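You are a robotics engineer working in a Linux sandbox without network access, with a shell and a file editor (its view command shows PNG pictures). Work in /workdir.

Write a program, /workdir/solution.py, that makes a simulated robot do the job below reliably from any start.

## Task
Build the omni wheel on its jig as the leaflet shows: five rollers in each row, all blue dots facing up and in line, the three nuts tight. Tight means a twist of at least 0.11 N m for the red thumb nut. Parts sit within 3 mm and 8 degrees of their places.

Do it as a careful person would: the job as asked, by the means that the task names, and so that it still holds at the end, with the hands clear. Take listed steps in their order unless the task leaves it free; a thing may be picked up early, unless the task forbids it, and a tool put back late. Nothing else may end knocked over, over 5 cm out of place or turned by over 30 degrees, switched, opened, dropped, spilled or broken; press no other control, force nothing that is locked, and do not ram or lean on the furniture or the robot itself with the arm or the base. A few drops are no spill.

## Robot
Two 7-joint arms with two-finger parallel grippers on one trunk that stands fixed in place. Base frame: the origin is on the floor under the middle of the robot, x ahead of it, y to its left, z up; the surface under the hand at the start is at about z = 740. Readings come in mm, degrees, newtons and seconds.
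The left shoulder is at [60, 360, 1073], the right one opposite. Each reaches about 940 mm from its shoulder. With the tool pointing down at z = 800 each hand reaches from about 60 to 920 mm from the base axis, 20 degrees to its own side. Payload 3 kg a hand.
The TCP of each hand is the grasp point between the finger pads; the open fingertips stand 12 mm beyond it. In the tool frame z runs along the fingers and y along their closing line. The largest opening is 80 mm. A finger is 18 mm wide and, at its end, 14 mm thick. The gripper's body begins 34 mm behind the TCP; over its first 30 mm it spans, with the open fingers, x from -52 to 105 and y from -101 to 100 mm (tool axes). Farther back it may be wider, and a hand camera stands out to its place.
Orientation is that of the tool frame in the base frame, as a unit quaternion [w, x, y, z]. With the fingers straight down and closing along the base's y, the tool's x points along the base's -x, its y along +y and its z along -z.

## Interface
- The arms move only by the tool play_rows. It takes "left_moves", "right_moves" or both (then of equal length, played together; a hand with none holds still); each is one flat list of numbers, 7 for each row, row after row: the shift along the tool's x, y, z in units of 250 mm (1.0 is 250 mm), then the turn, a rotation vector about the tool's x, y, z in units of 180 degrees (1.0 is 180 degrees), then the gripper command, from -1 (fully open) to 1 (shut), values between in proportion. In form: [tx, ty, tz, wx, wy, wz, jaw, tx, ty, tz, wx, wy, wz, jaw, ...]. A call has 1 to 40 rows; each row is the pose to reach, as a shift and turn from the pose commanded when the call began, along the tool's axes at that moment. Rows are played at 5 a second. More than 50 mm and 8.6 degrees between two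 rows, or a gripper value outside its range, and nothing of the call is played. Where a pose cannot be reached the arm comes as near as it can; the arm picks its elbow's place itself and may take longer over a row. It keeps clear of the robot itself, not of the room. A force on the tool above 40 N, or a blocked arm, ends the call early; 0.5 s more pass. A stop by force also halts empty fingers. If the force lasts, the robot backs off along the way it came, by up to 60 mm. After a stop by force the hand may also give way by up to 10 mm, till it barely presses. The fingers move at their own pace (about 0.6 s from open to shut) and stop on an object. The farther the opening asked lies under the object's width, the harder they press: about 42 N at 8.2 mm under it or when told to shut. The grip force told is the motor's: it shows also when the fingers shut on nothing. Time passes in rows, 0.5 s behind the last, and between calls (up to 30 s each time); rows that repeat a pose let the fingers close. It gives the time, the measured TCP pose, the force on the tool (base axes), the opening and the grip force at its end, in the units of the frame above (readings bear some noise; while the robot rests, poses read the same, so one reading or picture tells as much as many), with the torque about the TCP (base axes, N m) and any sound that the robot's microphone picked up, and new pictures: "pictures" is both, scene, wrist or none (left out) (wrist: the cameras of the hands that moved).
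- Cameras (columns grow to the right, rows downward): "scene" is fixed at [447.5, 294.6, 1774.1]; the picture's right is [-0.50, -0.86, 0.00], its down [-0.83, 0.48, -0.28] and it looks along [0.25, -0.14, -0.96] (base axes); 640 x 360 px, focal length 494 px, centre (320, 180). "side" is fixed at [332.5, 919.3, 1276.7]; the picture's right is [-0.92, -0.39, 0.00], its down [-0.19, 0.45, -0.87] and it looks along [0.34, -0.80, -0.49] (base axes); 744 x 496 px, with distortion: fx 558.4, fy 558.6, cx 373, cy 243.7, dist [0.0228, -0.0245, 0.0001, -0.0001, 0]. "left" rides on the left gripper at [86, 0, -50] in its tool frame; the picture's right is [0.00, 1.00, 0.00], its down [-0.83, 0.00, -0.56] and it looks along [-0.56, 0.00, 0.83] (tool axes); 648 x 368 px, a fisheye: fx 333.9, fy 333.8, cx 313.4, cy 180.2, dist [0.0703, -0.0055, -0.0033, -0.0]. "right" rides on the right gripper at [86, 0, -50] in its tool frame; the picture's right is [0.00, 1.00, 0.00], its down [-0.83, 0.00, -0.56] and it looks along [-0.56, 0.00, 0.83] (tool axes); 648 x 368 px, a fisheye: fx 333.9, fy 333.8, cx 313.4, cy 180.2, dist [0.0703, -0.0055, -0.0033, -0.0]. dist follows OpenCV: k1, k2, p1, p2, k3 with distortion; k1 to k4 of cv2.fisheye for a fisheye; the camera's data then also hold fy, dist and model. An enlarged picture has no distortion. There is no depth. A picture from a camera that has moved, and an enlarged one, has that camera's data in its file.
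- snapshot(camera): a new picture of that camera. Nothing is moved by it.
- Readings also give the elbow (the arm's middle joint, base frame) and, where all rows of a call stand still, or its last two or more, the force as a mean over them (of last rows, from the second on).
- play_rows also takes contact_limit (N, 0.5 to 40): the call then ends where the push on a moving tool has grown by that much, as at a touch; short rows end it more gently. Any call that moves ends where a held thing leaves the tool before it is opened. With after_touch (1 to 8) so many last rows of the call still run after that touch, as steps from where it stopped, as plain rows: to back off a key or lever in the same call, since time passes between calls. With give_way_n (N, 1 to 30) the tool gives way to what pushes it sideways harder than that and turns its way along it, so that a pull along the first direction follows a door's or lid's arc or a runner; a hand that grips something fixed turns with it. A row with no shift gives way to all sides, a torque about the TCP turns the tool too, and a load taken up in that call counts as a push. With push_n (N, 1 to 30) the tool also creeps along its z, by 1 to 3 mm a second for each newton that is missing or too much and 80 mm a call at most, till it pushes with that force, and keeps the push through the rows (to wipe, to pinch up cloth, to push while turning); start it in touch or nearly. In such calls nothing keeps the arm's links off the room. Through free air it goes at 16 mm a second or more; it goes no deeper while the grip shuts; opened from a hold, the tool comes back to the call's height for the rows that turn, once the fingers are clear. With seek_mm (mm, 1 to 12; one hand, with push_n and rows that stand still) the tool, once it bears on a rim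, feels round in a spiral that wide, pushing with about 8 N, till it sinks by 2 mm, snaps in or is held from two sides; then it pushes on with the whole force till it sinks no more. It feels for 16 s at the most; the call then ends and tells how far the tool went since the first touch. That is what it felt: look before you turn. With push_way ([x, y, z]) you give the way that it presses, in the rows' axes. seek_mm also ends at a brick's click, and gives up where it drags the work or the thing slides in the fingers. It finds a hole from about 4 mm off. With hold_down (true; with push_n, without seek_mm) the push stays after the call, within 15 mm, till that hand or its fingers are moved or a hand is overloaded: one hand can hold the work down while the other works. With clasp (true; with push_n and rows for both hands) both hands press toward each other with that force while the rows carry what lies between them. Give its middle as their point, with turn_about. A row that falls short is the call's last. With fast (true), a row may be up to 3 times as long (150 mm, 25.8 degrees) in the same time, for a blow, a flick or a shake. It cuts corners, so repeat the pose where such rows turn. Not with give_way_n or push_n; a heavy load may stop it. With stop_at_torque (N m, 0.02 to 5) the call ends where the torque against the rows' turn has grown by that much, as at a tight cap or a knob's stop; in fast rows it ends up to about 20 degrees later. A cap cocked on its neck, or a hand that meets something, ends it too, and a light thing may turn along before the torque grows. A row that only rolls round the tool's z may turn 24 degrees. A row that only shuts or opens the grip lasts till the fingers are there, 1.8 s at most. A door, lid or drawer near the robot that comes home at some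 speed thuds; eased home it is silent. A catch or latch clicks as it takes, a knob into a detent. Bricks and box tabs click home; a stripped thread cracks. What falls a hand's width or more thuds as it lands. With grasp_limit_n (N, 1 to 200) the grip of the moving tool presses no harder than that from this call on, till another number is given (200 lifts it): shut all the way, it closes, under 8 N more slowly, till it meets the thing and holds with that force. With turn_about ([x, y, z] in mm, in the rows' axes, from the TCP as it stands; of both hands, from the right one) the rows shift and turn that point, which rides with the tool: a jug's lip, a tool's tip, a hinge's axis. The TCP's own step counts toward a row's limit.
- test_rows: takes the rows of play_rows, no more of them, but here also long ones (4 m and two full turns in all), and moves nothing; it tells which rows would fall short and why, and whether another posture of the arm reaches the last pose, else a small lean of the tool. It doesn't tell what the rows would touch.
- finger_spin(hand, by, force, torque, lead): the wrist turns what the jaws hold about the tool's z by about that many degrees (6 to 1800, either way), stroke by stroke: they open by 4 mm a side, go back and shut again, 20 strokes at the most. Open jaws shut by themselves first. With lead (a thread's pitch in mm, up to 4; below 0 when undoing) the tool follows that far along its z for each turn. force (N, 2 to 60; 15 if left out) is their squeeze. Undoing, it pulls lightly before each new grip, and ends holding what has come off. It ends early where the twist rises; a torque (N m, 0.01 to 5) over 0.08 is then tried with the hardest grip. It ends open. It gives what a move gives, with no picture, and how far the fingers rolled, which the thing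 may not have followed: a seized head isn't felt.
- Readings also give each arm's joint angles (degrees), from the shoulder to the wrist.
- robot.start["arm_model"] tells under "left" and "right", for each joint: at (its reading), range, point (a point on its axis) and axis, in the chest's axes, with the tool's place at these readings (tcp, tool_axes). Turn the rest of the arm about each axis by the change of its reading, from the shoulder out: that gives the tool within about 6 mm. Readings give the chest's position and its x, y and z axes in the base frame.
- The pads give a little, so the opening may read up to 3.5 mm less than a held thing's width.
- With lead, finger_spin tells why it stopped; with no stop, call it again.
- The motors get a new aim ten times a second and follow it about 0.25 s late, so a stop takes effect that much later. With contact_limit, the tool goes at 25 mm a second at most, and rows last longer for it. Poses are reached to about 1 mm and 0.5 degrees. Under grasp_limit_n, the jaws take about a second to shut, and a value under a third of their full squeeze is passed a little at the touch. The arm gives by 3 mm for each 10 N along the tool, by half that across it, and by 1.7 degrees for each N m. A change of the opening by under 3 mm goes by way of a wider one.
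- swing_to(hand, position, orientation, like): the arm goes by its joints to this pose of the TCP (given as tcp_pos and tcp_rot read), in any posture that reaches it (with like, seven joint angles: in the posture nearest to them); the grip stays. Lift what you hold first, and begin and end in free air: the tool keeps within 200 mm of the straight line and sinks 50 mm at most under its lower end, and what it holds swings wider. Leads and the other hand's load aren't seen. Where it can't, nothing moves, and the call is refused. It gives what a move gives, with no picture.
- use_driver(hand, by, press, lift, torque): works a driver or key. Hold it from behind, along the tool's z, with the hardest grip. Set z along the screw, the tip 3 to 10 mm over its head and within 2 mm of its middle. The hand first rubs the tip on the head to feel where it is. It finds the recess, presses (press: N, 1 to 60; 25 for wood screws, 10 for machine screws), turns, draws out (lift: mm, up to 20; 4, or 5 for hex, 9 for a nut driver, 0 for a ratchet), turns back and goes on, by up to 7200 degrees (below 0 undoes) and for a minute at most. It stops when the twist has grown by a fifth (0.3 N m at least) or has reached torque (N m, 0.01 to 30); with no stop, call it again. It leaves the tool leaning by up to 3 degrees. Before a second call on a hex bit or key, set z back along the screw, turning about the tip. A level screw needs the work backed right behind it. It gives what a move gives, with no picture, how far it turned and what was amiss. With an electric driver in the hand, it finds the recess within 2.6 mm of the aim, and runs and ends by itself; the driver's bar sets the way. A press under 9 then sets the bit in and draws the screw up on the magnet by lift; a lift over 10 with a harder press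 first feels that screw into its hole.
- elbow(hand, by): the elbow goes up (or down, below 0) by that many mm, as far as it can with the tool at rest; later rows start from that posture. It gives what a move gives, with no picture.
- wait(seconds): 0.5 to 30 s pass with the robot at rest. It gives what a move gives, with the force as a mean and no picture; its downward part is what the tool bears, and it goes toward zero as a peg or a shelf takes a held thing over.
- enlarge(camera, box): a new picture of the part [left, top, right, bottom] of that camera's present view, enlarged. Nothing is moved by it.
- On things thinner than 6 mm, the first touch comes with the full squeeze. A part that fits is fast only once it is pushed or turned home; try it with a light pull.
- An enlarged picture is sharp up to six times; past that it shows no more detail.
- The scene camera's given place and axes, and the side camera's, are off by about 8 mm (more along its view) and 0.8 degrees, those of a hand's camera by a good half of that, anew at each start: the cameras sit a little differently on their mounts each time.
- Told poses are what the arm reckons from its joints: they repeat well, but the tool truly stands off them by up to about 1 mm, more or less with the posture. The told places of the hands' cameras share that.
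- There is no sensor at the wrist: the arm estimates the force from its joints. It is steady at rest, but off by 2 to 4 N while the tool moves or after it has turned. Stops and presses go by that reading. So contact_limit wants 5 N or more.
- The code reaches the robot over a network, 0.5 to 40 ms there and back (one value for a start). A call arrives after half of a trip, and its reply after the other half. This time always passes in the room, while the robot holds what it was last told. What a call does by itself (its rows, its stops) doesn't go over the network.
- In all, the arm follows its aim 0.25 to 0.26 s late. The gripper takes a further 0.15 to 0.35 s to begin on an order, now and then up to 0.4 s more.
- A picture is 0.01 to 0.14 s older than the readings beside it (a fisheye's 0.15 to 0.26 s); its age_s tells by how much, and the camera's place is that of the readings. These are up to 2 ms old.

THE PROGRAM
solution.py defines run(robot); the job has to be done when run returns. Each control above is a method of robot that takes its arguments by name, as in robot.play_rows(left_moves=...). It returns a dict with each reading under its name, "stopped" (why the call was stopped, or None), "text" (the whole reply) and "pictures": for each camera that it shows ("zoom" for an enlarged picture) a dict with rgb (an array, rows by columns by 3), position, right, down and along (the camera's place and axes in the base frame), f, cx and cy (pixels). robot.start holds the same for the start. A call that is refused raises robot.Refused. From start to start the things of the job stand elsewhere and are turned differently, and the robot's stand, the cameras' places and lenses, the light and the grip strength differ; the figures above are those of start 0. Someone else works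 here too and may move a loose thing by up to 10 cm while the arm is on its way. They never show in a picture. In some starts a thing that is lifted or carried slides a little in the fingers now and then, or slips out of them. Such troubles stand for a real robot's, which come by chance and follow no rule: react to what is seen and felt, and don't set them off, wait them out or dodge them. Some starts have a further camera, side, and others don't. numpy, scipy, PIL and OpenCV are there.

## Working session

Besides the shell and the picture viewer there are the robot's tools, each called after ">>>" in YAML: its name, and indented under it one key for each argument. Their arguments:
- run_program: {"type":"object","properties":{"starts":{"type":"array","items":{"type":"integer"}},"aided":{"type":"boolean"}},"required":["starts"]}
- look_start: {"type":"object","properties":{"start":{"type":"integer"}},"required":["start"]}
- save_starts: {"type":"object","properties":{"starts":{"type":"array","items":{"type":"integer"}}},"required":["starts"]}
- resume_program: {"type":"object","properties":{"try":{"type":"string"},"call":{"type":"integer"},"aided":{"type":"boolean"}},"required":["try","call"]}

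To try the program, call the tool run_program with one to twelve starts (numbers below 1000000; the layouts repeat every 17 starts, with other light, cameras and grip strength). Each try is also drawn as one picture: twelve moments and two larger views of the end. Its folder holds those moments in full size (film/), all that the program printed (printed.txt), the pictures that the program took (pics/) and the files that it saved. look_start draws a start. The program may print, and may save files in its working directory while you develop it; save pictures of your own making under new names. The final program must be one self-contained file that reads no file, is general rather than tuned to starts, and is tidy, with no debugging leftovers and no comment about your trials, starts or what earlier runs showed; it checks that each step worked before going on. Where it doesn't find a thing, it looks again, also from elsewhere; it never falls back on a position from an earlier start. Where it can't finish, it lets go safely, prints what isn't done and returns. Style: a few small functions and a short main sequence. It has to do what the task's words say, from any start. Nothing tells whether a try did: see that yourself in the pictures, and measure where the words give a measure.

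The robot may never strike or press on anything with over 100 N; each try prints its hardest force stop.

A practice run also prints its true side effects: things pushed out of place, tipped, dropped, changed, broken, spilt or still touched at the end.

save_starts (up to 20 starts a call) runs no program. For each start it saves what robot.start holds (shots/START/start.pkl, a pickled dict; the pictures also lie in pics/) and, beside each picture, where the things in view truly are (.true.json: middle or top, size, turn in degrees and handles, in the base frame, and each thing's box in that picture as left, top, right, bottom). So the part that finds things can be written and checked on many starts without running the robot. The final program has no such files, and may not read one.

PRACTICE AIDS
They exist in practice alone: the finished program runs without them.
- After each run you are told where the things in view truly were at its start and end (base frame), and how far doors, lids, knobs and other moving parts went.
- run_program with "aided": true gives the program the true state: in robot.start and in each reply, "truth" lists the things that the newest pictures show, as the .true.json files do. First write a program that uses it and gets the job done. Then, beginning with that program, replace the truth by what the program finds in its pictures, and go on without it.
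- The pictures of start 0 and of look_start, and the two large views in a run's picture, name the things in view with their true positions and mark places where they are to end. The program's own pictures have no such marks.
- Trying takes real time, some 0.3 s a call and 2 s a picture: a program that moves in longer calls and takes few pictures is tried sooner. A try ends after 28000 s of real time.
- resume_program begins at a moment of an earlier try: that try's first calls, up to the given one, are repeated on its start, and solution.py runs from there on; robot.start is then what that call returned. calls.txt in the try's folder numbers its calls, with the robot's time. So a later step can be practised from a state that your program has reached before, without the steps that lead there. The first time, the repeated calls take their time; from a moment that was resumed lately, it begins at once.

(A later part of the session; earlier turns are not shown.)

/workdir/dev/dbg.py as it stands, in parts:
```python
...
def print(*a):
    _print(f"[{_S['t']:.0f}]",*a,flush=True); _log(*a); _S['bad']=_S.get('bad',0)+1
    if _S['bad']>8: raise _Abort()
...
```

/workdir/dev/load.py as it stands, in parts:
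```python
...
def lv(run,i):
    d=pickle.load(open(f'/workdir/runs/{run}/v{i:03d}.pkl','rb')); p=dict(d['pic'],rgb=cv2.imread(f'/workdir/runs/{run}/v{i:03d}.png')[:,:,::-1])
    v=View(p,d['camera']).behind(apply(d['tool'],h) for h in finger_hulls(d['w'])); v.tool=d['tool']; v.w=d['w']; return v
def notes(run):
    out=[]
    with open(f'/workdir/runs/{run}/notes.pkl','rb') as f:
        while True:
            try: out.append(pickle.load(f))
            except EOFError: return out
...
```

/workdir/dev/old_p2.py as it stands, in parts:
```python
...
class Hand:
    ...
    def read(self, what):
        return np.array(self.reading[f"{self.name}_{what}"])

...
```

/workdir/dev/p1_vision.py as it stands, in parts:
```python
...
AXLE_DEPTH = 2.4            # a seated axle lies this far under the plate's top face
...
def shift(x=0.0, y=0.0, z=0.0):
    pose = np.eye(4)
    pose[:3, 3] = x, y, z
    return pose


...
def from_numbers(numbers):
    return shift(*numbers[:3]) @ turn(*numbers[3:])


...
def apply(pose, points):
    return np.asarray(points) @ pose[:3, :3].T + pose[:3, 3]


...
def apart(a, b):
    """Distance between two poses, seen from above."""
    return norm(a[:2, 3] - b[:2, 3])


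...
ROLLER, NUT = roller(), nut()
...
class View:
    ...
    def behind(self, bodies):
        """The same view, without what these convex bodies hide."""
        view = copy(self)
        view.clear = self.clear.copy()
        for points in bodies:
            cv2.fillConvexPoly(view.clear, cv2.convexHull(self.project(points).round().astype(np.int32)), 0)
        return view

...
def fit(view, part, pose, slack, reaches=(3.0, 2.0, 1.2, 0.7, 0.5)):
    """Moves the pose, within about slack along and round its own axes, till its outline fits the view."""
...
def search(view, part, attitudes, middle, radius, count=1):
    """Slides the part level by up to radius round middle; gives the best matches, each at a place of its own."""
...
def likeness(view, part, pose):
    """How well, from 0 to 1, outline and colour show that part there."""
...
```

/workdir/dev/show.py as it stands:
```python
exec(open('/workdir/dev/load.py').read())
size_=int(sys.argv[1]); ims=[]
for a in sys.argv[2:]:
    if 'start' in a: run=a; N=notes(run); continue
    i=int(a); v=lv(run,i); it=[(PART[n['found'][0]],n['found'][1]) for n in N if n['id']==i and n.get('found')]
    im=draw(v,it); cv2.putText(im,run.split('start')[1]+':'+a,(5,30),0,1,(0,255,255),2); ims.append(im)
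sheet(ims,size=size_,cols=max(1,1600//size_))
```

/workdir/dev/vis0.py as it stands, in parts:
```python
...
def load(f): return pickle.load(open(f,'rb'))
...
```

View /tmp/b.png

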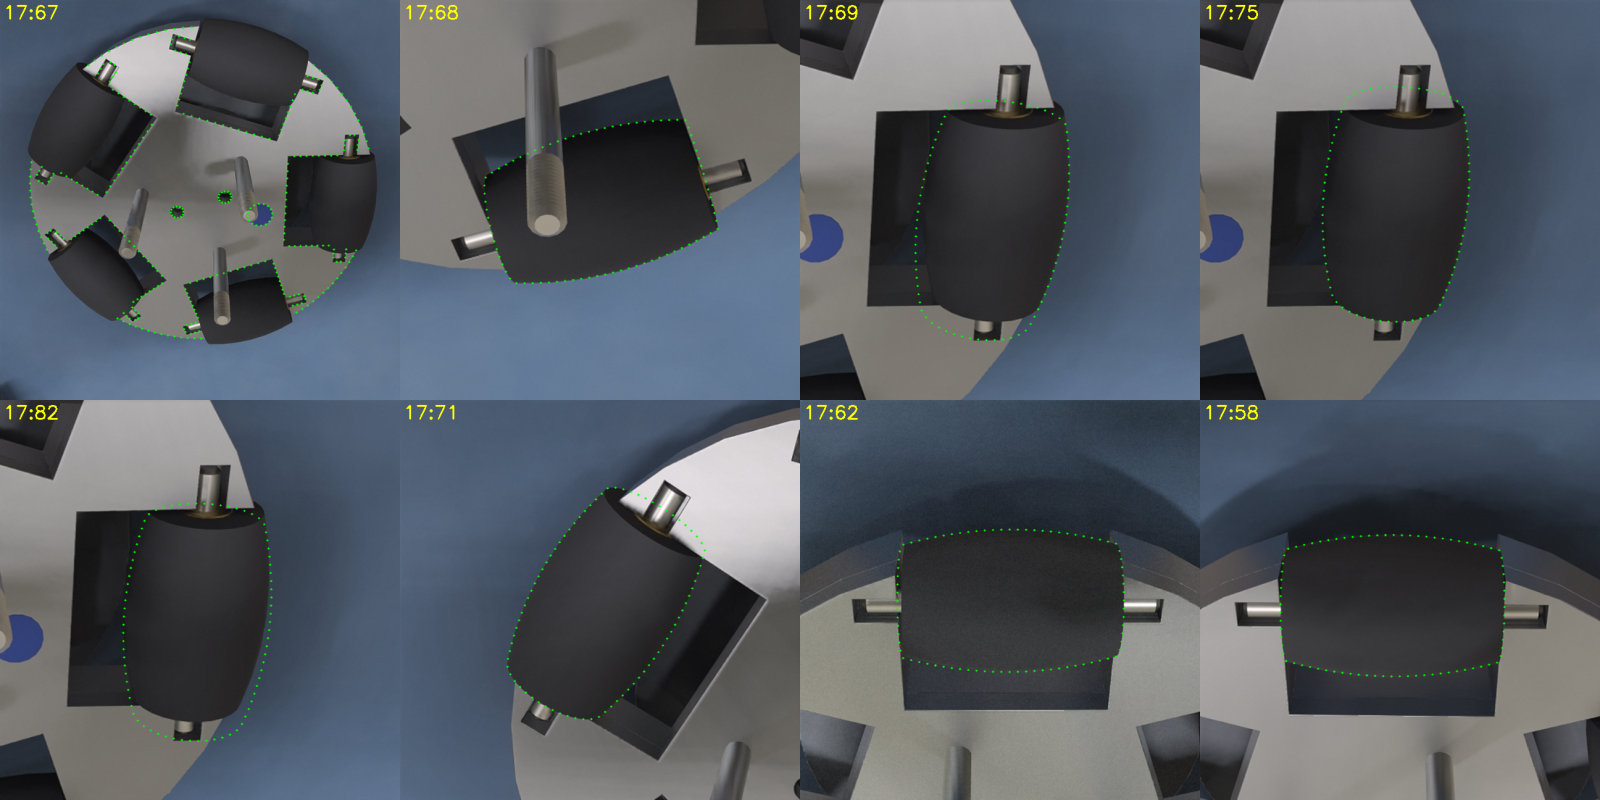

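View /tmp/a.png

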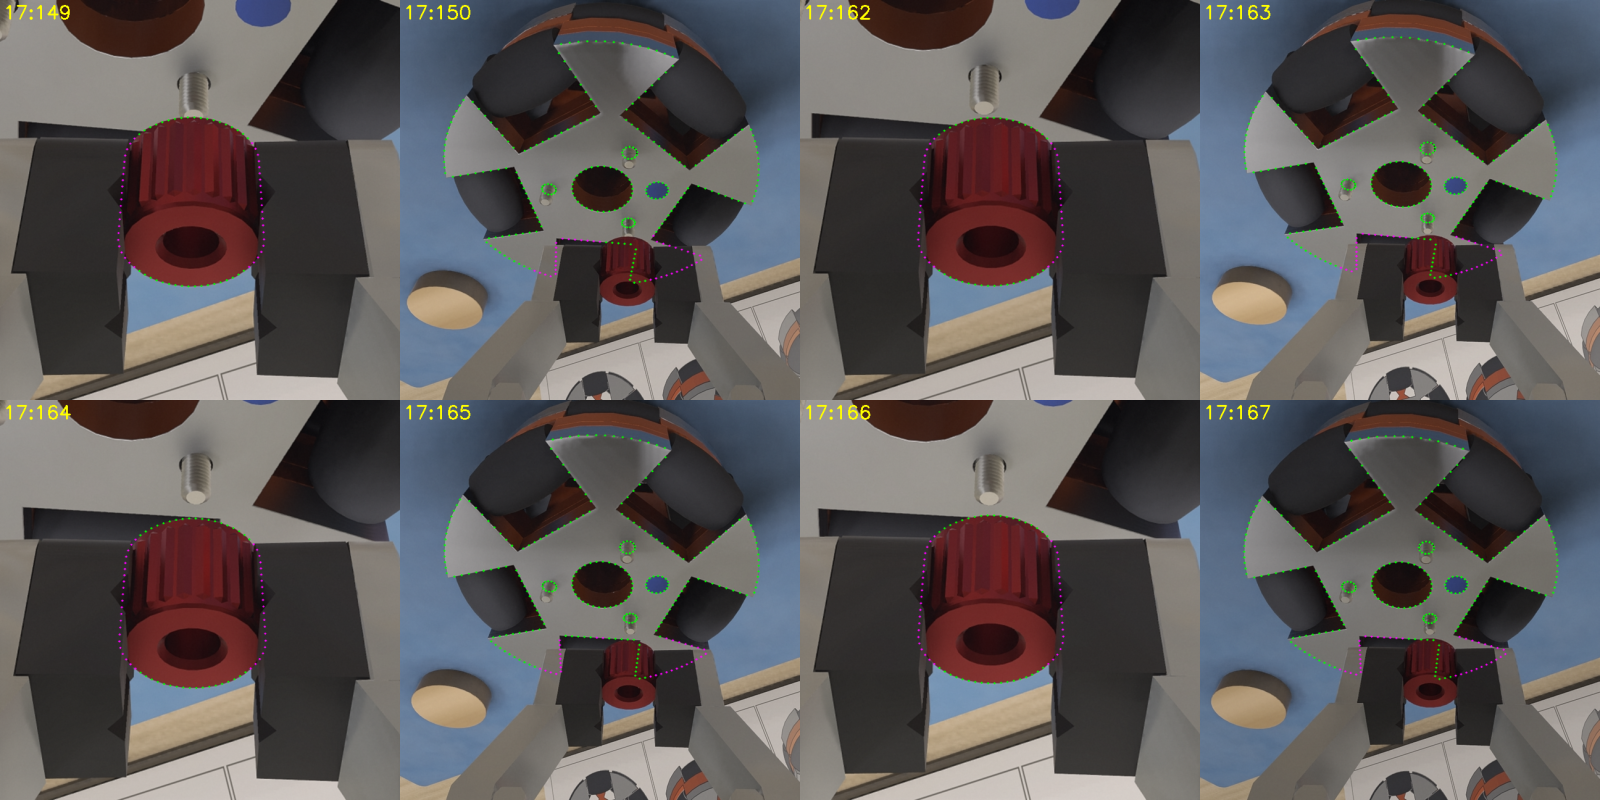

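```bash
cd /workdir/runs; for r in 023_start*; do echo $r; grep -h "  wheel" $r/log.txt | tr -d '[]' | awk '{printf "%s ", $7}'; echo; done; cd ../dev; python3 show.py 800 023_start17 57 56
```

```text
023_start17
37.23 36.11 36.36 38.12 37.96 37.96 37.98 37.99 37.98 38.86 38.2 38.07 37.82 38.38 38.75 38.89 37.9 38.48 38.47 37.71 37.71 37.57 
023_start19
38.09 37.82 38.38 38.01 38.27 38.2 38.04 38.14 38.35 38.16 38.32 38.35 38.1 38.06 38.01 37.96 37.93 38.21 38.27 37.99 38. 38. 
023_start23
38.06 38.49 38.36 38.4 38.57 38.18 38.24 37.97 38.15 38.03 38.17 38.05 38.17 38.16 38.32 38.25 38.26 38.11 38.11 38.15 37.97 37.78 37.78 37.78 37.78 37.78 37.78 
023_start24
37.73 37.79 38.05 37.94 37.94 38.01 37.98 38.07 38.05 38.3 37.69 38.08 38.04 38. 37.99 37.89 38.11 38.12 38.25 37.86 37.87 37.87 38.07 37.97 38. 37.93 37.92 38.13 
```

View /tmp/a.png

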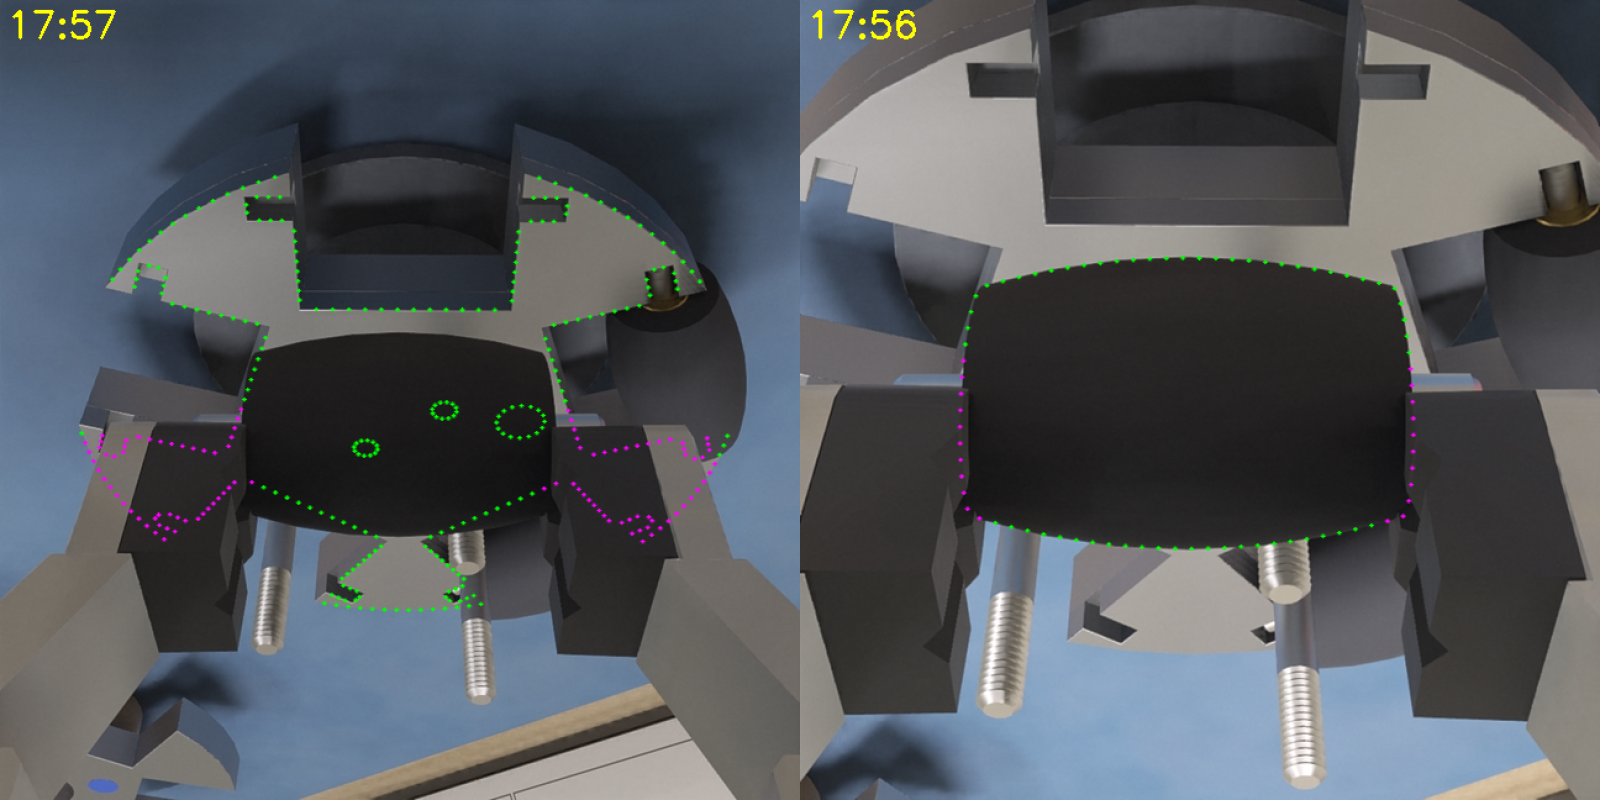

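```bash
cd /workdir/runs; grep -v "rec v" 023_start17/log.txt | cut -c1-200 | head -48; grep "PICKED\|  wheel\|load v" 023_start17/log.txt | sed -n 18,60p | cut -c1-150
```

```text
[2|2]   swing right 2.3s [ 0.6  -0.1   0.2  -0.11 -0.11 -0.11] [-11.2, -44.1, -0.6, 166.7, -0.3, 57.3, -11.6] []
[4|4]   swing left 1.6s [-0.3   0.    0.3  -0.23 -0.23 -0.23] [-11.4, -44.0, -0.2, 166.8, -0.3, 57.1, -11.2] []
[7|7]   swing right 3.3s [-0.27  0.48  0.21 -0.11 -0.07 -0.01] [23.1, 36.4, 6.8, 75.9, 3.3, 81.0, 28.1] []
[25|42] CAL right [-3.07  0.62  5.15 -0.08  0.14  0.17] [675.7 130.3 778.1   0.1   0. ]
[31|48]   swing right 3.9s [ 0.7  -0.3   0.4   0.    0.23  0.23] [-11.1, -43.9, -0.7, 166.6, -0.6, 57.5, -11.1] []
[34|52]   swing left 2.9s [ 0.17  0.17 -0.1   0.14 -0.08 -0.1 ] [18.4, 26.9, 2.4, 90.6, -0.9, 77.4, 0.6] []
[52|85] CAL left [ 0.61  2.73 -2.16 -0.18 -0.55 -0.12] [676.8 129.4 778.1   0.    0. ]
[77|166] SURVEY missing [0, 0, 0, 0] n 15
[77|166] STEP roller
[77|166] PICK nut [704.3 231.8 753.7  -0.    0.5]
[88|183] PICKED nut left grip 0 w 12.9 [703.8 230.4 794.2  30.  179.3] J [22.2, 42.0, -11.4, 101.3, 11.3, 37.4, 34.5]
[99|203] PUT [366.9   0.  809.7 -49.5 180. ]
[99|203] PICK nut [701.2  39.  753.6  -0.    0.4]
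[103|207]   swing left 2.1s [ 0.71  0.44 -0.3  -0.   -0.11 -0.11] [-11.2, -43.9, -0.4, 166.6, -0.3, 57.3, -11.3] []
[114|224] PICKED nut right grip 0 w 12.9 [701.2  37.3 794.2  75.  179.3] J [20.9, 59.1, 15.8, 70.0, -16.4, 52.6, -35.9]
[121|238]   play right False miss [-0.2   0.1  -0.3   0.07 -0.22 -0.29] F [-0.4, -1.8, 0.2] w 12.9 ['stopped in row 9 (right hand): contact']
[124|243] PUT [397.  -99.8 810.   37.6 180. ]
[124|244] PICK roller [786.  110.2 759.4  52.9   0.2]
[128|247]   swing right 1.8s [ 0.2  -0.3  -0.1   0.11  0.   -0.34] [-11.3, -44.0, -0.4, 166.6, -0.4, 57.3, -11.7] []
[140|263] PICKED roller left grip 0 w 33.1 [785.9 109.8 807.   52.9 175. ] J [11.2, 62.5, 11.4, 60.1, -6.1, 59.9, 72.7]
[143|269]   load v48 1.00 [ 1.27 -1.19 -1.    0.14 -0.   -0.17]
[143|271]   wheel v49 0.94 [-0.38 -0.82 37.23 -0.23]
[147|277]   lined [ -0.08  -0.05 -14.77   0.23   0.35   0.09]
[149|280] FITTED roller 0 left twist 19 [ 0.02 -0.05 -0.77  0.23  0.35  0.09] F [0.9, -1.0, 0.3]
[152|285]   SEAT 0 True 1.1 v50 0.92 [-0.15  0.09  1.1   0.14  0.01 -0.11]
[152|286] PICK roller [ 559.3  150.3  759.4 -210.6    0. ]
[162|299] PICKED roller left grip 0 w 33.1 [555.3 152.3 807.2 -30.7 179.9] J [-7.1, 28.8, 27.5, 127.9, -27.5, 29.1, 11.4]
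[166|306]   load v52 0.92 [ 0.28  1.88 -1.05 -0.74 -0.    0.16]
[166|308]   wheel v53 0.89 [-1.67 -1.77 36.11 -0.3 ]
[170|313]   lined [ -0.12   0.01 -15.23   0.03   0.15   0.18]
[172|317] FITTED roller 1 left twist -92 [ 0.16  0.23 -0.93 -0.13  0.17  0.18] F [-1.6, 0.7, 0.6]
[175|324]   SEAT 1 True 0.5 v54 0.76 [ 0.69 -0.34  0.52 -0.09 -0.01 -0.3 ]
[175|324] PICK roller [ 591.3   21.5  759.4 -263.8    0.4]
[186|338] PICKED roller left grip 0 w 33.1 [589.8  25.  807.2 -84.  179.8] J [-0.9, 43.0, 34.9, 107.4, -37.1, 41.2, -28.2]
[189|344]   load v56 0.98 [ 1.97 -0.07 -1.55 -0.15 -0.    0.09]
[189|346]   wheel v57 0.97 [-1.13 -0.33 36.36 -0.69]
[195|355]   lined [ -0.26  -0.44 -14.99   0.2    0.18  -0.13]
[197|360]   play left False miss [ 0.84  0.14 -0.55  0.01  0.21 -0.1 ] F [-0.4, -1.4, 1.8] w 33.1 ['stopped in row 7 (left hand): contact']
[197|360] FITTED roller 2 left twist -17 [ 0.14 -0.24 -0.89  0.13 -0.04 -0.13] F [-0.4, -1.4, 1.8]
[200|366]   SEAT 2 True 1.4 v58 0.77 [ 0.03  0.11  1.36  0.23 -0.03 -0.1 ]
[200|367] PICK roller [459.9  66.2 751.4  39.3   0.2]
[205|371]   swing left 2.6s [ 0.61 -0.46  0.1  -0.11  0.    0.  ] [-11.9, -43.9, 0.6, 166.6, 0.4, 57.2, -11.7] []
[217|388] PICKED roller right grip 0 w 33.1 [460.1  66.2 799.2  39.6 180. ] J [24.6, 33.8, 21.2, 118.4, -22.5, 31.5, 22.1]
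[220|395]   load v60 0.96 [-0.36 -0.45 -0.2   0.04 -0.   -0.31]
[220|396]   wheel v61 0.93 [ 0.07 -0.12 38.12 -0.5 ]
[227|406]   lined [ -0.47   0.62 -15.39   0.15  -0.06   0.42]
[229|410]   play right False miss [-0.54  0.06 -3.96  0.14 -0.09  0.04] F [0.2, -1.0, 0.7] w 33.1 ['stopped in row 8 (right hand): contact']
[229|410] FITTED roller 3 right twist -3 [-0.47  0.62 -2.49  0.04 -0.1   0.21] F [0.2, -1.0, 0.7]
[269|473]   wheel v67 0.95 [-0.12 -0.32 37.96 -1.25]
[271|484]   wheel v73 0.93 [-0.11 -0.27 37.98 -1.23]
[273|498]   wheel v80 0.95 [-0.12 -0.27 37.99 -1.23]
[276|509]   wheel v86 0.94 [-0.11 -0.28 37.98 -1.23]
[302|573] PICKED roller left grip 0 w 33.1 [692.4 178.4 824.3  71.  179.8] J [30.8, 39.4, -15.9, 101.7, 15.3, 40.7, 77.4]
[303|578]   load v101 0.87 [ 0.01 -1.86 -2.5  -0.1  -0.   -0.02]
[303|579]   wheel v102 0.84 [ 0.34  0.43 38.86 -1.85]
[315|597]   wheel v104 0.96 [ 0.11 -0.11 38.2  -1.97]
[326|622] PICKED middle plate left grip 8 w 56.2 [761.5 309.9 820.4 -36.  179.6] J [3.7, 45.5, 0.7, 88.9, -1.7, 45.5, -30.8]
[329|631]   load v111 0.96 [ 0.34  0.19 -0.13 -0.59 -0.19 -0.39]
[353|676] PICKED roller left grip 0 w 33.1 [ 631.7 -170.7  807.2  -66.1  179.5] J [37.6, 64.5, 9.6, 56.5, -10.5, 59.7, -19.1]
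[357|684]   load v115 1.00 [ 0.06  0.16  0.02  0.31 -0.   -0.08]
[357|685]   wheel v116 0.94 [ 0.34 -0.32 38.07 -1.93]
[380|731] PICKED roller left grip 0 w 33.1 [697.6 464.9 807.2 -57.9 179.7] J [-11.9, 38.3, 2.8, 104.6, -3.3, 37.2, -64.9]
[384|739]   load v119 0.98 [ 0.58  0.98  0.4   0.28 -0.   -0.22]
[384|740]   wheel v120 0.94 [-0.2  -0.09 37.82 -2.24]
[409|785] PICKED roller left grip 0 w 33.1 [611.9 456.  807.2  66.7 179.6] J [7.2, 28.8, -15.9, 124.3, 16.4, 28.4, 45.5]
[413|793]   load v123 0.97 [ 0.7  -1.67 -0.24  0.26 -0.   -0.01]
[413|795]   wheel v124 0.90 [ 0.54  0.39 38.38 -2.35]
[438|844] PICKED roller left grip 0 w 33.1 [ 471.1 -137.4  799.2  -48.5  179.9] J [39.3, 40.0, 11.7, 104.2, -12.6, 37.0, 10.2]
[442|852]   load v127 0.95 [-0.07 -0.86 -0.29  0.06 -0.    0.15]
[442|853]   wheel v128 0.88 [-0.25  0.48 38.75 -2.03]
[465|887] PICKED roller left grip 0 w 33.5 [628.1 530.  799.2  67.8 179.9] J [0.6, 33.9, -16.6, 116.7, 17.4, 31.5, 39.5]
[471|899]   load v131 0.96 [-3.26 -1.75  0.5  -0.32 -0.    0.9 ]
[471|900]   wheel v132 0.97 [ 0.34  0.46 38.89 -1.92]
[483|932]   wheel v134 0.95 [ 0.02 -0.04 37.9  -1.46]
[495|956] PICKED side plate left grip 3 w 55.8 [742.2 -46.3 807.3 -72.2 179.6] J [25.8, 70.0, 10.9, 46.3, -11.4, 64.4, -37.5]
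[498|963]   load v141 0.89 [ 2.09 -2.71  0.23  0.28 -0.01 -0.23]
[505|980]   load v142 0.89 [ 2.32 -3.02  0.41  0.25 -0.09 -0.24]
[511|996]   load v143 0.89 [ 2.15 -3.23  0.51  0.13 -0.17 -0.22]
[537|1050] PICKED nut left grip 5 w 12.9 [509.4 344.  785.   -1.  152. ] J [5.6, 28.0, -3.5, 124.6, 2.4, 55.6, -1.0]
[558|1083] PICKED nut left grip 0 w 13.3 [453.9  21.6 786.2 -30.  179.3] J [45.1, 26.4, -3.8, 132.3, 4.2, 20.9, 7.5]
[562|1092]   load v149 1.00 [ 0.25 -0.19 -0.15  0.    0.06 -0.  ]
[562|1094]   wheel v150 0.90 [ 0.29 -0.17 38.48 -2.29]
[582|1123]   wheel v152 0.92 [ 0.54 -0.29 38.47 -2.17]
[599|1146] PICKED nut right grip 45 w 12.9 [ 469.1  -20.9  784.4 -240.   149.5] J [44.6, 30.1, -10.3, 124.8, 62.4, 41.2, -138.5]
[618|1171] PICKED nut right grip 1 w 12.5 [ 465.9   -8.9  787.5 -225.2  160.4] J [50.4, 30.0, -12.2, 123.7, 44.3, 37.7, -133.1]
[645|1204] PICKED nut left grip 0 w 12.9 [453.    5.  786.2 -45.  179.4] J [21.9, 29.1, 17.7, 129.4, -20.3, 23.5, 11.6]
[650|1213]   load v162 1.00 [ 0.7  -0.17 -0.56  0.    0.1  -0.  ]
[650|1215]   wheel v163 0.89 [-0.21 -0.5  37.71 -2.34]
[660|1239]   load v164 1.00 [ 0.85 -0.04 -0.42  0.    0.14 -0.  ]
[660|1240]   wheel v165 0.90 [-0.34 -0.19 37.71 -0.4 ]
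[671|1269]   load v166 1.00 [ 0.89 -0.11 -0.59  0.    0.2  -0.  ]
```

```bash
cd /workdir/runs; for r in 023_start* 021_start{19,21,22}; do echo == $r; sed -n '/STEP middle/,/STEP roller/p;/STEP side/,/STEP nut/p' $r/log.txt | grep -v "swing\|STEP\|PICK \|rec v" | cut -c1-180; done
```

```text
== 023_start17
[326|622] PICKED middle plate left grip 8 w 56.2 [761.5 309.9 820.4 -36.  179.6] J [3.7, 45.5, 0.7, 88.9, -1.7, 45.5, -30.8]
[329|631]   load v111 0.96 [ 0.34  0.19 -0.13 -0.59 -0.19 -0.39]
[330|633]   lined [  0.53   0.12 -42.22   0.01  -0.24   0.06]
[335|645] FITTED middle plate 5 left twist -16 [-0.11  0.28 -0.32  0.01 -0.24  0.06] F [-2.1, 0.1, 0.2]
[338|651]   SEAT 5 True 0.2 v112 0.93 [ 0.5   0.12  0.21  0.14 -0.1   0.06]
[340|655]   SEAT 5 True -0.2 v113 0.95 [ 0.26  0.24 -0.21  0.07 -0.09  0.09]
[495|956] PICKED side plate left grip 3 w 55.8 [742.2 -46.3 807.3 -72.2 179.6] J [25.8, 70.0, 10.9, 46.3, -11.4, 64.4, -37.5]
[498|963]   load v141 0.89 [ 2.09 -2.71  0.23  0.28 -0.01 -0.23]
[502|969]   lined [  0.14   0.01 -18.81   0.08   0.    -0.23]
[503|974]   play left False miss [ 0.26 -1.02 -5.92 -0.03 -0.22  0.1 ] F [-1.8, 0.9, -3.7] w 55.8 ['stopped in row 5 (left hand): contact']
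[505|980]   load v142 0.89 [ 2.32 -3.02  0.41  0.25 -0.09 -0.24]
[508|985]   lined [ -0.14   0.23 -18.97   0.04  -0.2    0.03]
[509|991]   play left False miss [-0.49  0.37 -7.48 -0.03  0.06 -0.16] F [-2.6, -0.3, -1.3] w 55.8 ['stopped in row 5 (left hand): contact']
[511|996]   load v143 0.89 [ 2.15 -3.23  0.51  0.13 -0.17 -0.22]
[516|1004]   lined [ -0.1   -0.08 -18.82  -0.32   0.18   0.01]
[518|1012] FITTED side plate 11 left twist -54 [-0.38 -0.14 -7.92 -0.58  0.23  0.17] F [-2.4, -0.8, 1.5]
[520|1026]   SEAT 11 True 0.0 v144 0.92 [-0.03 -0.64  0.03  0.11 -0.18 -0.75]
[524|1031]   SEAT 11 True -0.2 v145 0.92 [ 0.25 -0.36 -0.24  0.12 -0.15 -0.74]
== 023_start19
[315|544] PICKED middle plate left grip 5 w 58.1 [730.7 220.2 819.9   0.1 180. ] J [3.7, 43.0, 9.1, 94.1, -8.9, 43.7, 16.9]
[318|553]   load v79 0.95 [ 3.25  0.55 -0.37 -0.02  1.52  0.08]
[319|555]   lined [ -1.24  -0.2  -42.24   0.13   0.14  -0.11]
[324|564] FITTED middle plate 5 left twist 29 [-0.03 -0.32 -0.26  0.13  0.14 -0.22] F [-0.1, 1.6, -1.0]
[327|570]   SEAT 5 True -0.4 v80 0.84 [-0.04 -0.31 -0.42  0.05  0.02  0.12]
[329|574]   SEAT 5 True -0.1 v81 0.94 [ 0.21 -0.23 -0.13  0.04  0.07  0.13]
[478|832] PICKED side plate right grip 5 w 55.9 [ 730.6 -159.8  807.6    0.1  179.9] J [5.2, 47.2, 13.6, 89.2, -13.7, 45.4, 24.3]
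[481|840]   load v109 0.92 [ 1.87  0.64 -0.18 -0.04 -0.11  0.13]
[485|846]   lined [ -0.01   0.24 -18.73  -0.19   0.22  -0.19]
[486|851]   play right False miss [ 0.83  0.25 -7.21 -0.03 -0.18  0.08] F [-0.6, -0.5, -0.7] w 55.9 ['stopped in row 5 (right hand): contact']
[488|856]   load v110 0.92 [ 2.02  0.57 -0.22  0.03 -0.16  0.19]
[490|859]   lined [ -0.04   0.13 -19.07  -0.03   0.06  -0.02]
[492|867] FITTED side plate 11 right twist -33 [ 0.23 -0.06 -6.77 -0.03  0.06 -0.02] F [-4.0, -0.1, -1.3]
[495|876]   SEAT 11 True 0.0 v111 0.91 [-0.09  0.3   0.03  0.05  0.05 -0.35]
[498|880]   SEAT 11 True -0.1 v112 0.92 [-0.28  0.25 -0.13  0.07  0.05 -0.36]
== 023_start23
[290|516] PICKED middle plate left grip 5 w 56.2 [730.5 269.2 819.8   0.  179.8] J [8.0, 40.9, -0.2, 97.3, 0.5, 41.7, 7.5]
[294|525]   load v75 0.89 [ 0.3  -0.9   0.32 -0.08  0.06 -0.38]
[297|531]   lined [ -0.01   0.02 -42.1   -0.28   0.06   0.06]
[301|546]   play left False miss [ 0.09  0.2  -5.25 -0.44 -0.13 -0.32] F [-1.7, -0.3, 1.9] w 55.9 ['stopped in row 18 (left hand): contact']
[301|546] FITTED middle plate 5 left twist 25 [-0.07 -0.12 -5.4  -0.63 -0.05 -0.17] F [-1.7, -0.3, 1.9]
[304|553]   SEAT 5 True -0.5 v76 0.86 [-0.01  0.3  -0.48 -0.15 -0.06  0.23]
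[306|557]   SEAT 5 True 0.0 v77 0.94 [ 0.03  0.04  0.04 -0.13  0.09  0.25]
[472|850] PICKED side plate right grip 0 w 55.9 [ 761.1 -100.9  807.7   36.   180. ] J [9.7, 56.2, 15.0, 72.7, -15.9, 53.1, -8.0]
[475|857]   load v107 0.91 [-1.67 -1.94 -0.35  0.21 -0.17  0.22]
[477|860]   lined [  0.12   0.25 -18.89  -0.03   0.22   0.21]
[479|864] FITTED side plate 11 right twist 1 [-0.11  0.51 -7.59 -0.03  0.22  0.21] F [0.1, 0.5, -2.3]
[482|870]   SEAT 11 True 3.2 v108 0.93 [ 0.16  0.33  3.24 -1.91  2.67 -0.33]
[482|870] ROCK
[498|932]   SEAT 11 True 0.3 v109 0.92 [-0.25 -0.53  0.34 -0.03 -0.04  0.35]
[500|935]   SEAT 11 True 0.2 v110 0.94 [-0.37 -0.35  0.23 -0.05 -0.03  0.35]
== 023_start24
[260|477] PICKED middle plate left grip 5 w 56.2 [729.8 219.4 820.    0.  179.9] J [0.3, 43.2, 13.3, 94.3, -13.0, 44.4, 19.7]
[263|486]   load v82 0.95 [-0.03 -1.18 -0.1  -0.16 -0.26  0.16]
[264|488]   lined [  0.41   0.15 -42.53   0.06   0.2   -0.25]
[268|503] FITTED middle plate 5 left twist 29 [ 0.31 -0.08 -0.03  0.06  0.2  -0.25] F [1.6, -0.1, -3.2]
[271|510]   SEAT 5 True 0.1 v83 0.89 [-0.24 -0.24  0.12  0.03  0.15 -0.35]
[273|514]   SEAT 5 True 0.1 v84 0.95 [ 0.16 -0.22  0.11  0.05  0.14 -0.33]
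[431|797] PICKED side plate right grip 5 w 56.2 [ 730.1 -160.3  807.4    0.1  179.9] J [29.6, 47.4, -15.4, 89.6, 16.0, 45.2, 7.3]
[434|804]   load v112 0.89 [ 1.87 -1.05 -0.87  0.03  4.69  0.12]
[439|813]   lined [ -1.43   0.11 -18.58   0.34  -0.26  -0.24]
[441|819] FITTED side plate 11 right twist -33 [-0.65  0.31 -7.71  0.11 -0.26 -0.23] F [-0.5, 0.2, 1.2]
[444|834]   SEAT 11 True 0.1 v113 0.87 [ 0.22  0.02  0.1   0.08 -0.05 -0.44]
[446|838]   SEAT 11 True -0.1 v114 0.90 [ 0.2   0.23 -0.06  0.08  0.   -0.45]
== 021_start19
[305|412] PICKED middle plate left grip 5 w 58.5 [730.6 220.1 820.8   0.1 179.9] J [3.9, 43.0, 9.0, 94.1, -9.1, 43.7, 17.0]
[308|419]   load v77 0.95 [-0.55  0.64 -0.14 -0.15  0.08  0.08]
[312|426]   lined [ -0.     0.13 -42.49  -0.07   0.21   0.05]
[316|439] FITTED middle plate 5 left twist 28 [ 0.16 -0.19 -0.89 -0.07  0.09  0.05] F [-0.1, 0.1, -0.9]
[319|447]   SEAT 5 True 0.1 v78 0.89 [ 0.76 -0.1   0.12  0.12  0.04 -0.01]
[321|451]   SEAT 5 True 0.1 v79 0.93 [ 0.73 -0.18  0.08  0.14  0.07 -0.01]
[472|699] PICKED side plate right grip 5 w 56.2 [ 730.7 -159.9  808.2    0.   179.8] J [4.5, 47.2, 14.4, 89.5, -14.8, 45.1, 25.2]
[475|706]   load v107 0.93 [ 1.98  0.25 -0.31 -0.01  0.04 -0.01]
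[481|717]   lined [  0.22  -0.45 -18.92  -0.08   0.05  -0.11]
[483|723]   play right False miss [ 0.39 -0.08 -8.25 -0.02 -0.05  0.01] F [-1.7, 0.2, -1.0] w 56.2 ['stopped in row 5 (right hand): contact']
[484|728]   load v108 0.93 [ 2.26  0.52 -0.06 -0.01  0.08  0.06]
[491|737]   lined [ -0.17   0.49 -18.88   0.03  -0.03   0.05]
[493|744] FITTED side plate 11 right twist -33 [ 0.05  0.49 -6.98  0.03 -0.03  0.05] F [-0.9, 2.3, -0.8]
[496|758]   SEAT 11 True 0.3 v109 0.94 [ 0.35  0.17  0.34  0.02 -0.05  0.35]
[498|761]   SEAT 11 True -0.1 v110 0.92 [ 0.37  0.2  -0.09  0.06 -0.05  0.34]
== 021_start21
[243|325] PICKED middle plate left grip 8 w 56.7 [760.9 111.6 820.5 -35.9 179.8] J [11.4, 53.8, 11.2, 74.4, -11.3, 52.8, -11.0]
[247|332]   load v73 0.95 [ 0.36  0.94 -0.31 -0.24  0.12  0.3 ]
[252|345]   lined [ -0.21   0.77 -43.05   0.05   0.03   0.09]
[257|358] FITTED middle plate 5 left twist -1 [-0.22 -0.07 -0.36  0.05  0.03  0.09] F [1.0, 0.1, 1.0]
[260|364]   SEAT 5 True 0.1 v74 0.93 [ 0.19 -0.3   0.09 -0.12  0.13 -0.28]
[262|367]   SEAT 5 True -0.0 v75 0.95 [-0.08 -0.46 -0.02 -0.15  0.19 -0.29]
[413|638] PICKED side plate right grip 5 w 56.3 [ 730.6 -259.3  808.1    0.   180. ] J [2.7, 43.1, 6.6, 95.9, -6.9, 41.4, 12.6]
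[416|645]   load v103 0.91 [ 2.16  0.65  0.13  0.1   0.15 -0.02]
[422|654]   lined [  0.19  -0.06 -18.83  -0.01   0.04  -0.01]
[423|661] FITTED side plate 11 right twist -26 [ 0.12  0.16 -7.03 -0.01  0.15 -0.01] F [0.7, -0.9, -0.3]
[426|677]   SEAT 11 True 0.3 v104 0.88 [-0.22  0.51  0.31 -0.06  0.08  0.3 ]
[429|681]   SEAT 11 True 0.3 v105 0.90 [ 0.09  0.44  0.26  0.04 -0.05  0.33]
== 021_start22
[236|313] PICKED middle plate left grip 5 w 57.7 [730.  170.5 820.3   0.  180. ] J [14.1, 44.2, 1.9, 91.2, -1.9, 44.5, 17.0]
[240|320]   load v72 0.95 [ 0.19  1.14  0.09  0.09  0.14 -0.14]
[245|329]   lined [ -0.29  -0.02 -42.     0.37   0.36  -0.37]
[249|338] FITTED middle plate 5 left twist 33 [ 0.01 -0.16 -0.5   0.37  0.36 -0.37] F [1.3, -0.2, 2.3]
[252|343]   SEAT 5 True 0.1 v73 0.90 [ 0.04 -0.26  0.13  0.05 -0.02  0.36]
[255|348]   SEAT 5 True 0.0 v74 0.95 [-0.28 -0.08  0.03  0.01  0.05  0.35]
[419|598] PICKED side plate right grip 5 w 55.9 [ 730.7 -209.7  808.    -0.   179.9] J [4.5, 44.6, 9.2, 93.2, -9.3, 43.1, 17.8]
[422|607]   load v102 0.17 [ 1.8   0.56 -0.52  0.14  0.86  0.24]
[427|614]   lined [ -0.29   0.07 -18.73   0.1   -0.06   0.03]
[428|619] FITTED side plate 11 right twist -29 [-0.21 -0.51 -6.63  0.1  -0.06  0.03] F [0.6, 0.1, 0.3]
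[431|632]   SEAT 11 True -0.4 v103 0.87 [-0.43 -0.13 -0.42  0.05  0.15 -0.24]
[434|636]   SEAT 11 True 0.0 v104 0.93 [-0.41 -0.08  0.04  0.06 -0.01 -0.25]
```

```bash
cd /workdir/runs; grep -v "swing" 023_start24/log.txt | sed -n '/SURVEY/,$p' | head -24 | cut -c1-180;  grep -h "FITTED roller" 023*/log.txt 021*/log.txt 018*/log.txt | tr -d '[]' | awk '{printf "%s ", $10}'; echo; grep -c "lined" 023*/log.txt; grep -h "heard\|thud" 0[12]*/log.txt | cut -c1-250 | head
```

```text
[84|181] SURVEY missing [0, 0, 0, 0] n 15
[84|181] STEP roller
[84|181] PICK nut [630.4 135.1 753.7   0.    0.8]
[92|194]    rec v46 nut [630. 135. 754.] -> None
[92|194] Trying again: the nut is no longer there.
[96|199]   wheel v47 0.94 [-0.05  0.03 37.73 -0.02]
[96|201]   SEAT 0 False -0.2 v48 0.08 [-0.93 -0.79 -0.21 -0.15 -0.01  0.44]
[96|203]   SEAT 1 False 5.5 v49 0.19 [-0.78 -1.01  5.51 -0.1  -0.    0.54]
[96|205]   SEAT 2 False 1.2 v50 0.30 [-0.83  0.48  1.16  0.03 -0.   -1.22]
[96|207]   SEAT 3 False 3.1 v51 0.18 [ 0.99  0.81  6.36  0.05  0.01 -0.13]
[96|208]   SEAT 4 False 3.5 v52 0.00 [-0.53  0.02  5.41  0.08  0.01 -1.13]
[96|213]    rec v54 nut [682. 156. 782.] -> nut [694.7 172.1 752.1   0.    1. ] 1.0
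[96|213] SURVEY missing [0, 0, 0, 1] n 14
[96|213] PICK roller [796.4  97.1 759.4  29.2   0.2]
[100|220]    rec v55 roller [796.  97. 759.] -> roller [797.1  95.9 758.3  29.2   0.1] 0.95
[108|229] PICKED roller left grip 0 w 32.8 [792.7  93.5 807.   29.2 175. ] J [21.4, 60.5, -1.2, 63.8, -3.3, 52.7, 52.1]
[111|236]   load v56 0.89 [ 2.27 -1.91 -1.    0.14 -0.   -0.01]
[111|238]   wheel v57 0.89 [-0.08 -0.31 37.79 -0.06]
[118|247]   lined [  0.02  -0.66 -15.    -0.32  -0.26   0.27]
[120|251] FITTED roller 2 left twist -9 [ 0.28 -0.47 -1.7  -0.43 -0.23  0.12] F [-1.7, 1.1, 1.8]
[123|257]   SEAT 2 True 0.6 v58 0.80 [ 0.72  0.39  0.65  0.23 -0.05  0.17]
[123|257] PICK roller [786.9 -59.5 759.4  11.5   0.3]
[132|269]    rec v59 roller [787. -59. 759.] -> roller [788.2 -59.9 758.3  11.2   0.1] 0.81
[139|277] PICKED roller right grip 0 w 32.8 [783.1 -60.8 807.   11.2 175. ] J [16.3, 60.9, 10.0, 64.4, -12.8, 51.0, 17.6]
-0.77 -0.93 -0.89 -2.49 -0.57 -0.5 -0.45 -2.25 -0.13 -0.1 -0.67 -1.08 -0.24 -0.57 -0.02 -0.08 -1.06 -1.25 -0.01 -0.47 -0.24 -0.62 0.15 -0.08 -2.83 -0.19 0.02 -0.88 -0.39 0.07 0.04 -1.7 -0.47 0.21 -0.72 -0.53 -0.28 -0.47 -0.45 -1.17 0.08 -0.95 -2.16 -0.1 -0.03 -1.35 -0.33 -0.04 -2.54 -0.1 -0.23 -0.03 -0.35 -0.38 -0.58 0.09 -0.41 -0.29 0.26 -0.25 0.11 -0.19 -2.65 -0.14 -0.17 -0.02 -0.06 -0.3 -0.43 0.01 -0.85 0.09 -0.34 -0.65 -1.24 -0.29 -0.05 -0.35 -0.63 -0.1 0.03 -0.01 -0.09 -0.17 -0.52 -0.47 -0.58 0.06 -0.32 -0.32 -0.39 0.1 -0.12 0.11 -0.47 -0.48 -0.77 -0.77 -0.26 -0.55 -0.13 -0.3 -0.41 0.32 -0.95 -1.9 0.21 -1. -0.53 -0.59 -0.15 -0.37 
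023_start17/log.txt:19
023_start19/log.txt:17
023_start23/log.txt:21
023_start24/log.txt:15
[796|1861]   play right False miss [-8.73 90.58  7.4  -0.37 -0.65 37.11] F [0.2, -1.6, -0.9] w 0.0 ['heard: thud', 'stopped in row 17 (right hand): the held thing left the tool; the commanded pose is now the measured one']
```

```bash
cd /workdir/dev && cat > t_seat.py <<'EOF'
exec(open('load.py').read())
import re
def cases(runs):
    for run in runs:
        N={n['id']:n for n in notes(run) if n['kind']=='fit'}; done=set()
        for l in open(f'/workdir/runs/{run}/log.txt'):
            m=re.search(r'FITTED roller (\d+)',l)
            if m: done.add(int(m[1]))
            m=re.search(r'SEAT (\d+) (\w+) (\S+) v(\d+) \S+ \[(.*)\]',l)
            if m and N[int(m[4])]['part']=='roller':
                yield run,int(m[4]),int(m[1]) in done,N[int(m[4])]['found'][1]@inv(from_numbers(np.array(m[5].split(),float)))
ENDS=[np.array(list(product((-12,12),(s*15.5,s*19.5),(-11,AXLE_DEPTH)))) for s in (-1,1)]
def old(view,goal):
    poses=[fit(view,ROLLER,goal@shift(z=z),[1,1,1,.5,.5,1],(2,1.2,.7,.5)) for z in (0,3,6)]
    pose=max(poses,key=lambda p:likeness(view,ROLLER,p)); return likeness(view,ROLLER,pose),apart(pose,goal),pose[2,3]-goal[2,3]
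def new(view,goal):
    view=view.behind(apply(goal,e) for e in ENDS)
    pose=fit(view,ROLLER,goal,[.3,.3,.2,.3,.01,.5],(1.5,1.,.7,.5)); return likeness(view,ROLLER,pose),apart(pose,goal),pose[2,3]-goal[2,3]
def new2(view,goal):
    pose=fit(view,ROLLER,goal,[.3,.3,.2,.3,.01,.5],(1.5,1.,.7,.5)); return likeness(view,ROLLER,pose),apart(pose,goal),pose[2,3]-goal[2,3]
if __name__=='__main__':
  R=[]
  for run,i,full,goal in cases(sys.argv[2:]):
    v=lv(run,i); r=dict(run=run,i=i,full=full)
    for f in (new,new2):
        r[f.__name__]=f(v,goal)
        if full: r[f.__name__+'x']=[f(v,goal@shift(x,0,-4.4)) for x in (-3,3)]
    R.append(r)
  pickle.dump(R,open(sys.argv[1],'wb'))
EOF
(python3 t_seat.py /tmp/s1.pkl 023_start17 023_start19 023_start23 023_start24 018_start0 & python3 t_seat.py /tmp/s2.pkl 021_start21 021_start22 018_start1 018_start3 018_start11; wait)
cat > t_seat2.py <<'EOF'
import pickle,numpy as np
np.set_printoptions(suppress=True,linewidth=200,precision=2)
R=pickle.load(open('/tmp/s1.pkl','rb'))+pickle.load(open('/tmp/s2.pkl','rb'))
for k in [k for k in R[0] if k.startswith('new') and not k.endswith('x')]:
    P=np.array([r[k] for r in R if r['full']]); E=np.array([r[k] for r in R if not r['full']]); X=np.array([x for r in R if r['full'] for x in r[k+'x']])
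    print(k,len(P)); print(np.percentile(P,[0,1,5,50,95,99,100],axis=0).T); print('empty',len(E),np.sort(E[:,0])[-6:]); print('wrong',np.percentile(X[:,0],[50,70,90,95,100]))
    print(sorted((round(r[k][0],2),r['run'],r['i']) for r in R if r['full'])[:6])
EOF
python3 t_seat2.py
```

```text
new 221
[[ 0.26  0.45  0.61  0.9   1.    1.    1.  ]
 [ 0.01  0.04  0.11  0.36  0.79  0.98  1.3 ]
 [-0.32 -0.22 -0.13  0.14  0.51  0.6   0.64]]
empty 10 [0.02 0.03 0.04 0.04 0.09 0.23]
wrong [0.19 0.44 0.56 0.58 0.67]
[(np.float64(0.26), '021_start22', 48), (np.float64(0.42), '018_start0', 86), (np.float64(0.45), '023_start17', 58), (np.float64(0.48), '021_start22', 52), (np.float64(0.49), '023_start17', 62), (np.float64(0.51), '018_start0', 78)]
new2 221
[[ 0.61  0.62  0.65  0.81  0.98  0.99  0.99]
 [ 0.02  0.06  0.12  0.42  0.97  1.37  1.7 ]
 [-0.41 -0.32 -0.15  0.17  0.54  0.73  1.2 ]]
empty 10 [0.05 0.08 0.12 0.15 0.19 0.21]
wrong [0.23 0.39 0.51 0.54 0.65]
[(np.float64(0.61), '023_start17', 75), (np.float64(0.61), '023_start17', 106), (np.float64(0.62), '018_start1', 73), (np.float64(0.62), '018_start11', 72), (np.float64(0.62), '023_start17', 88), (np.float64(0.63), '018_start11', 74)]
```

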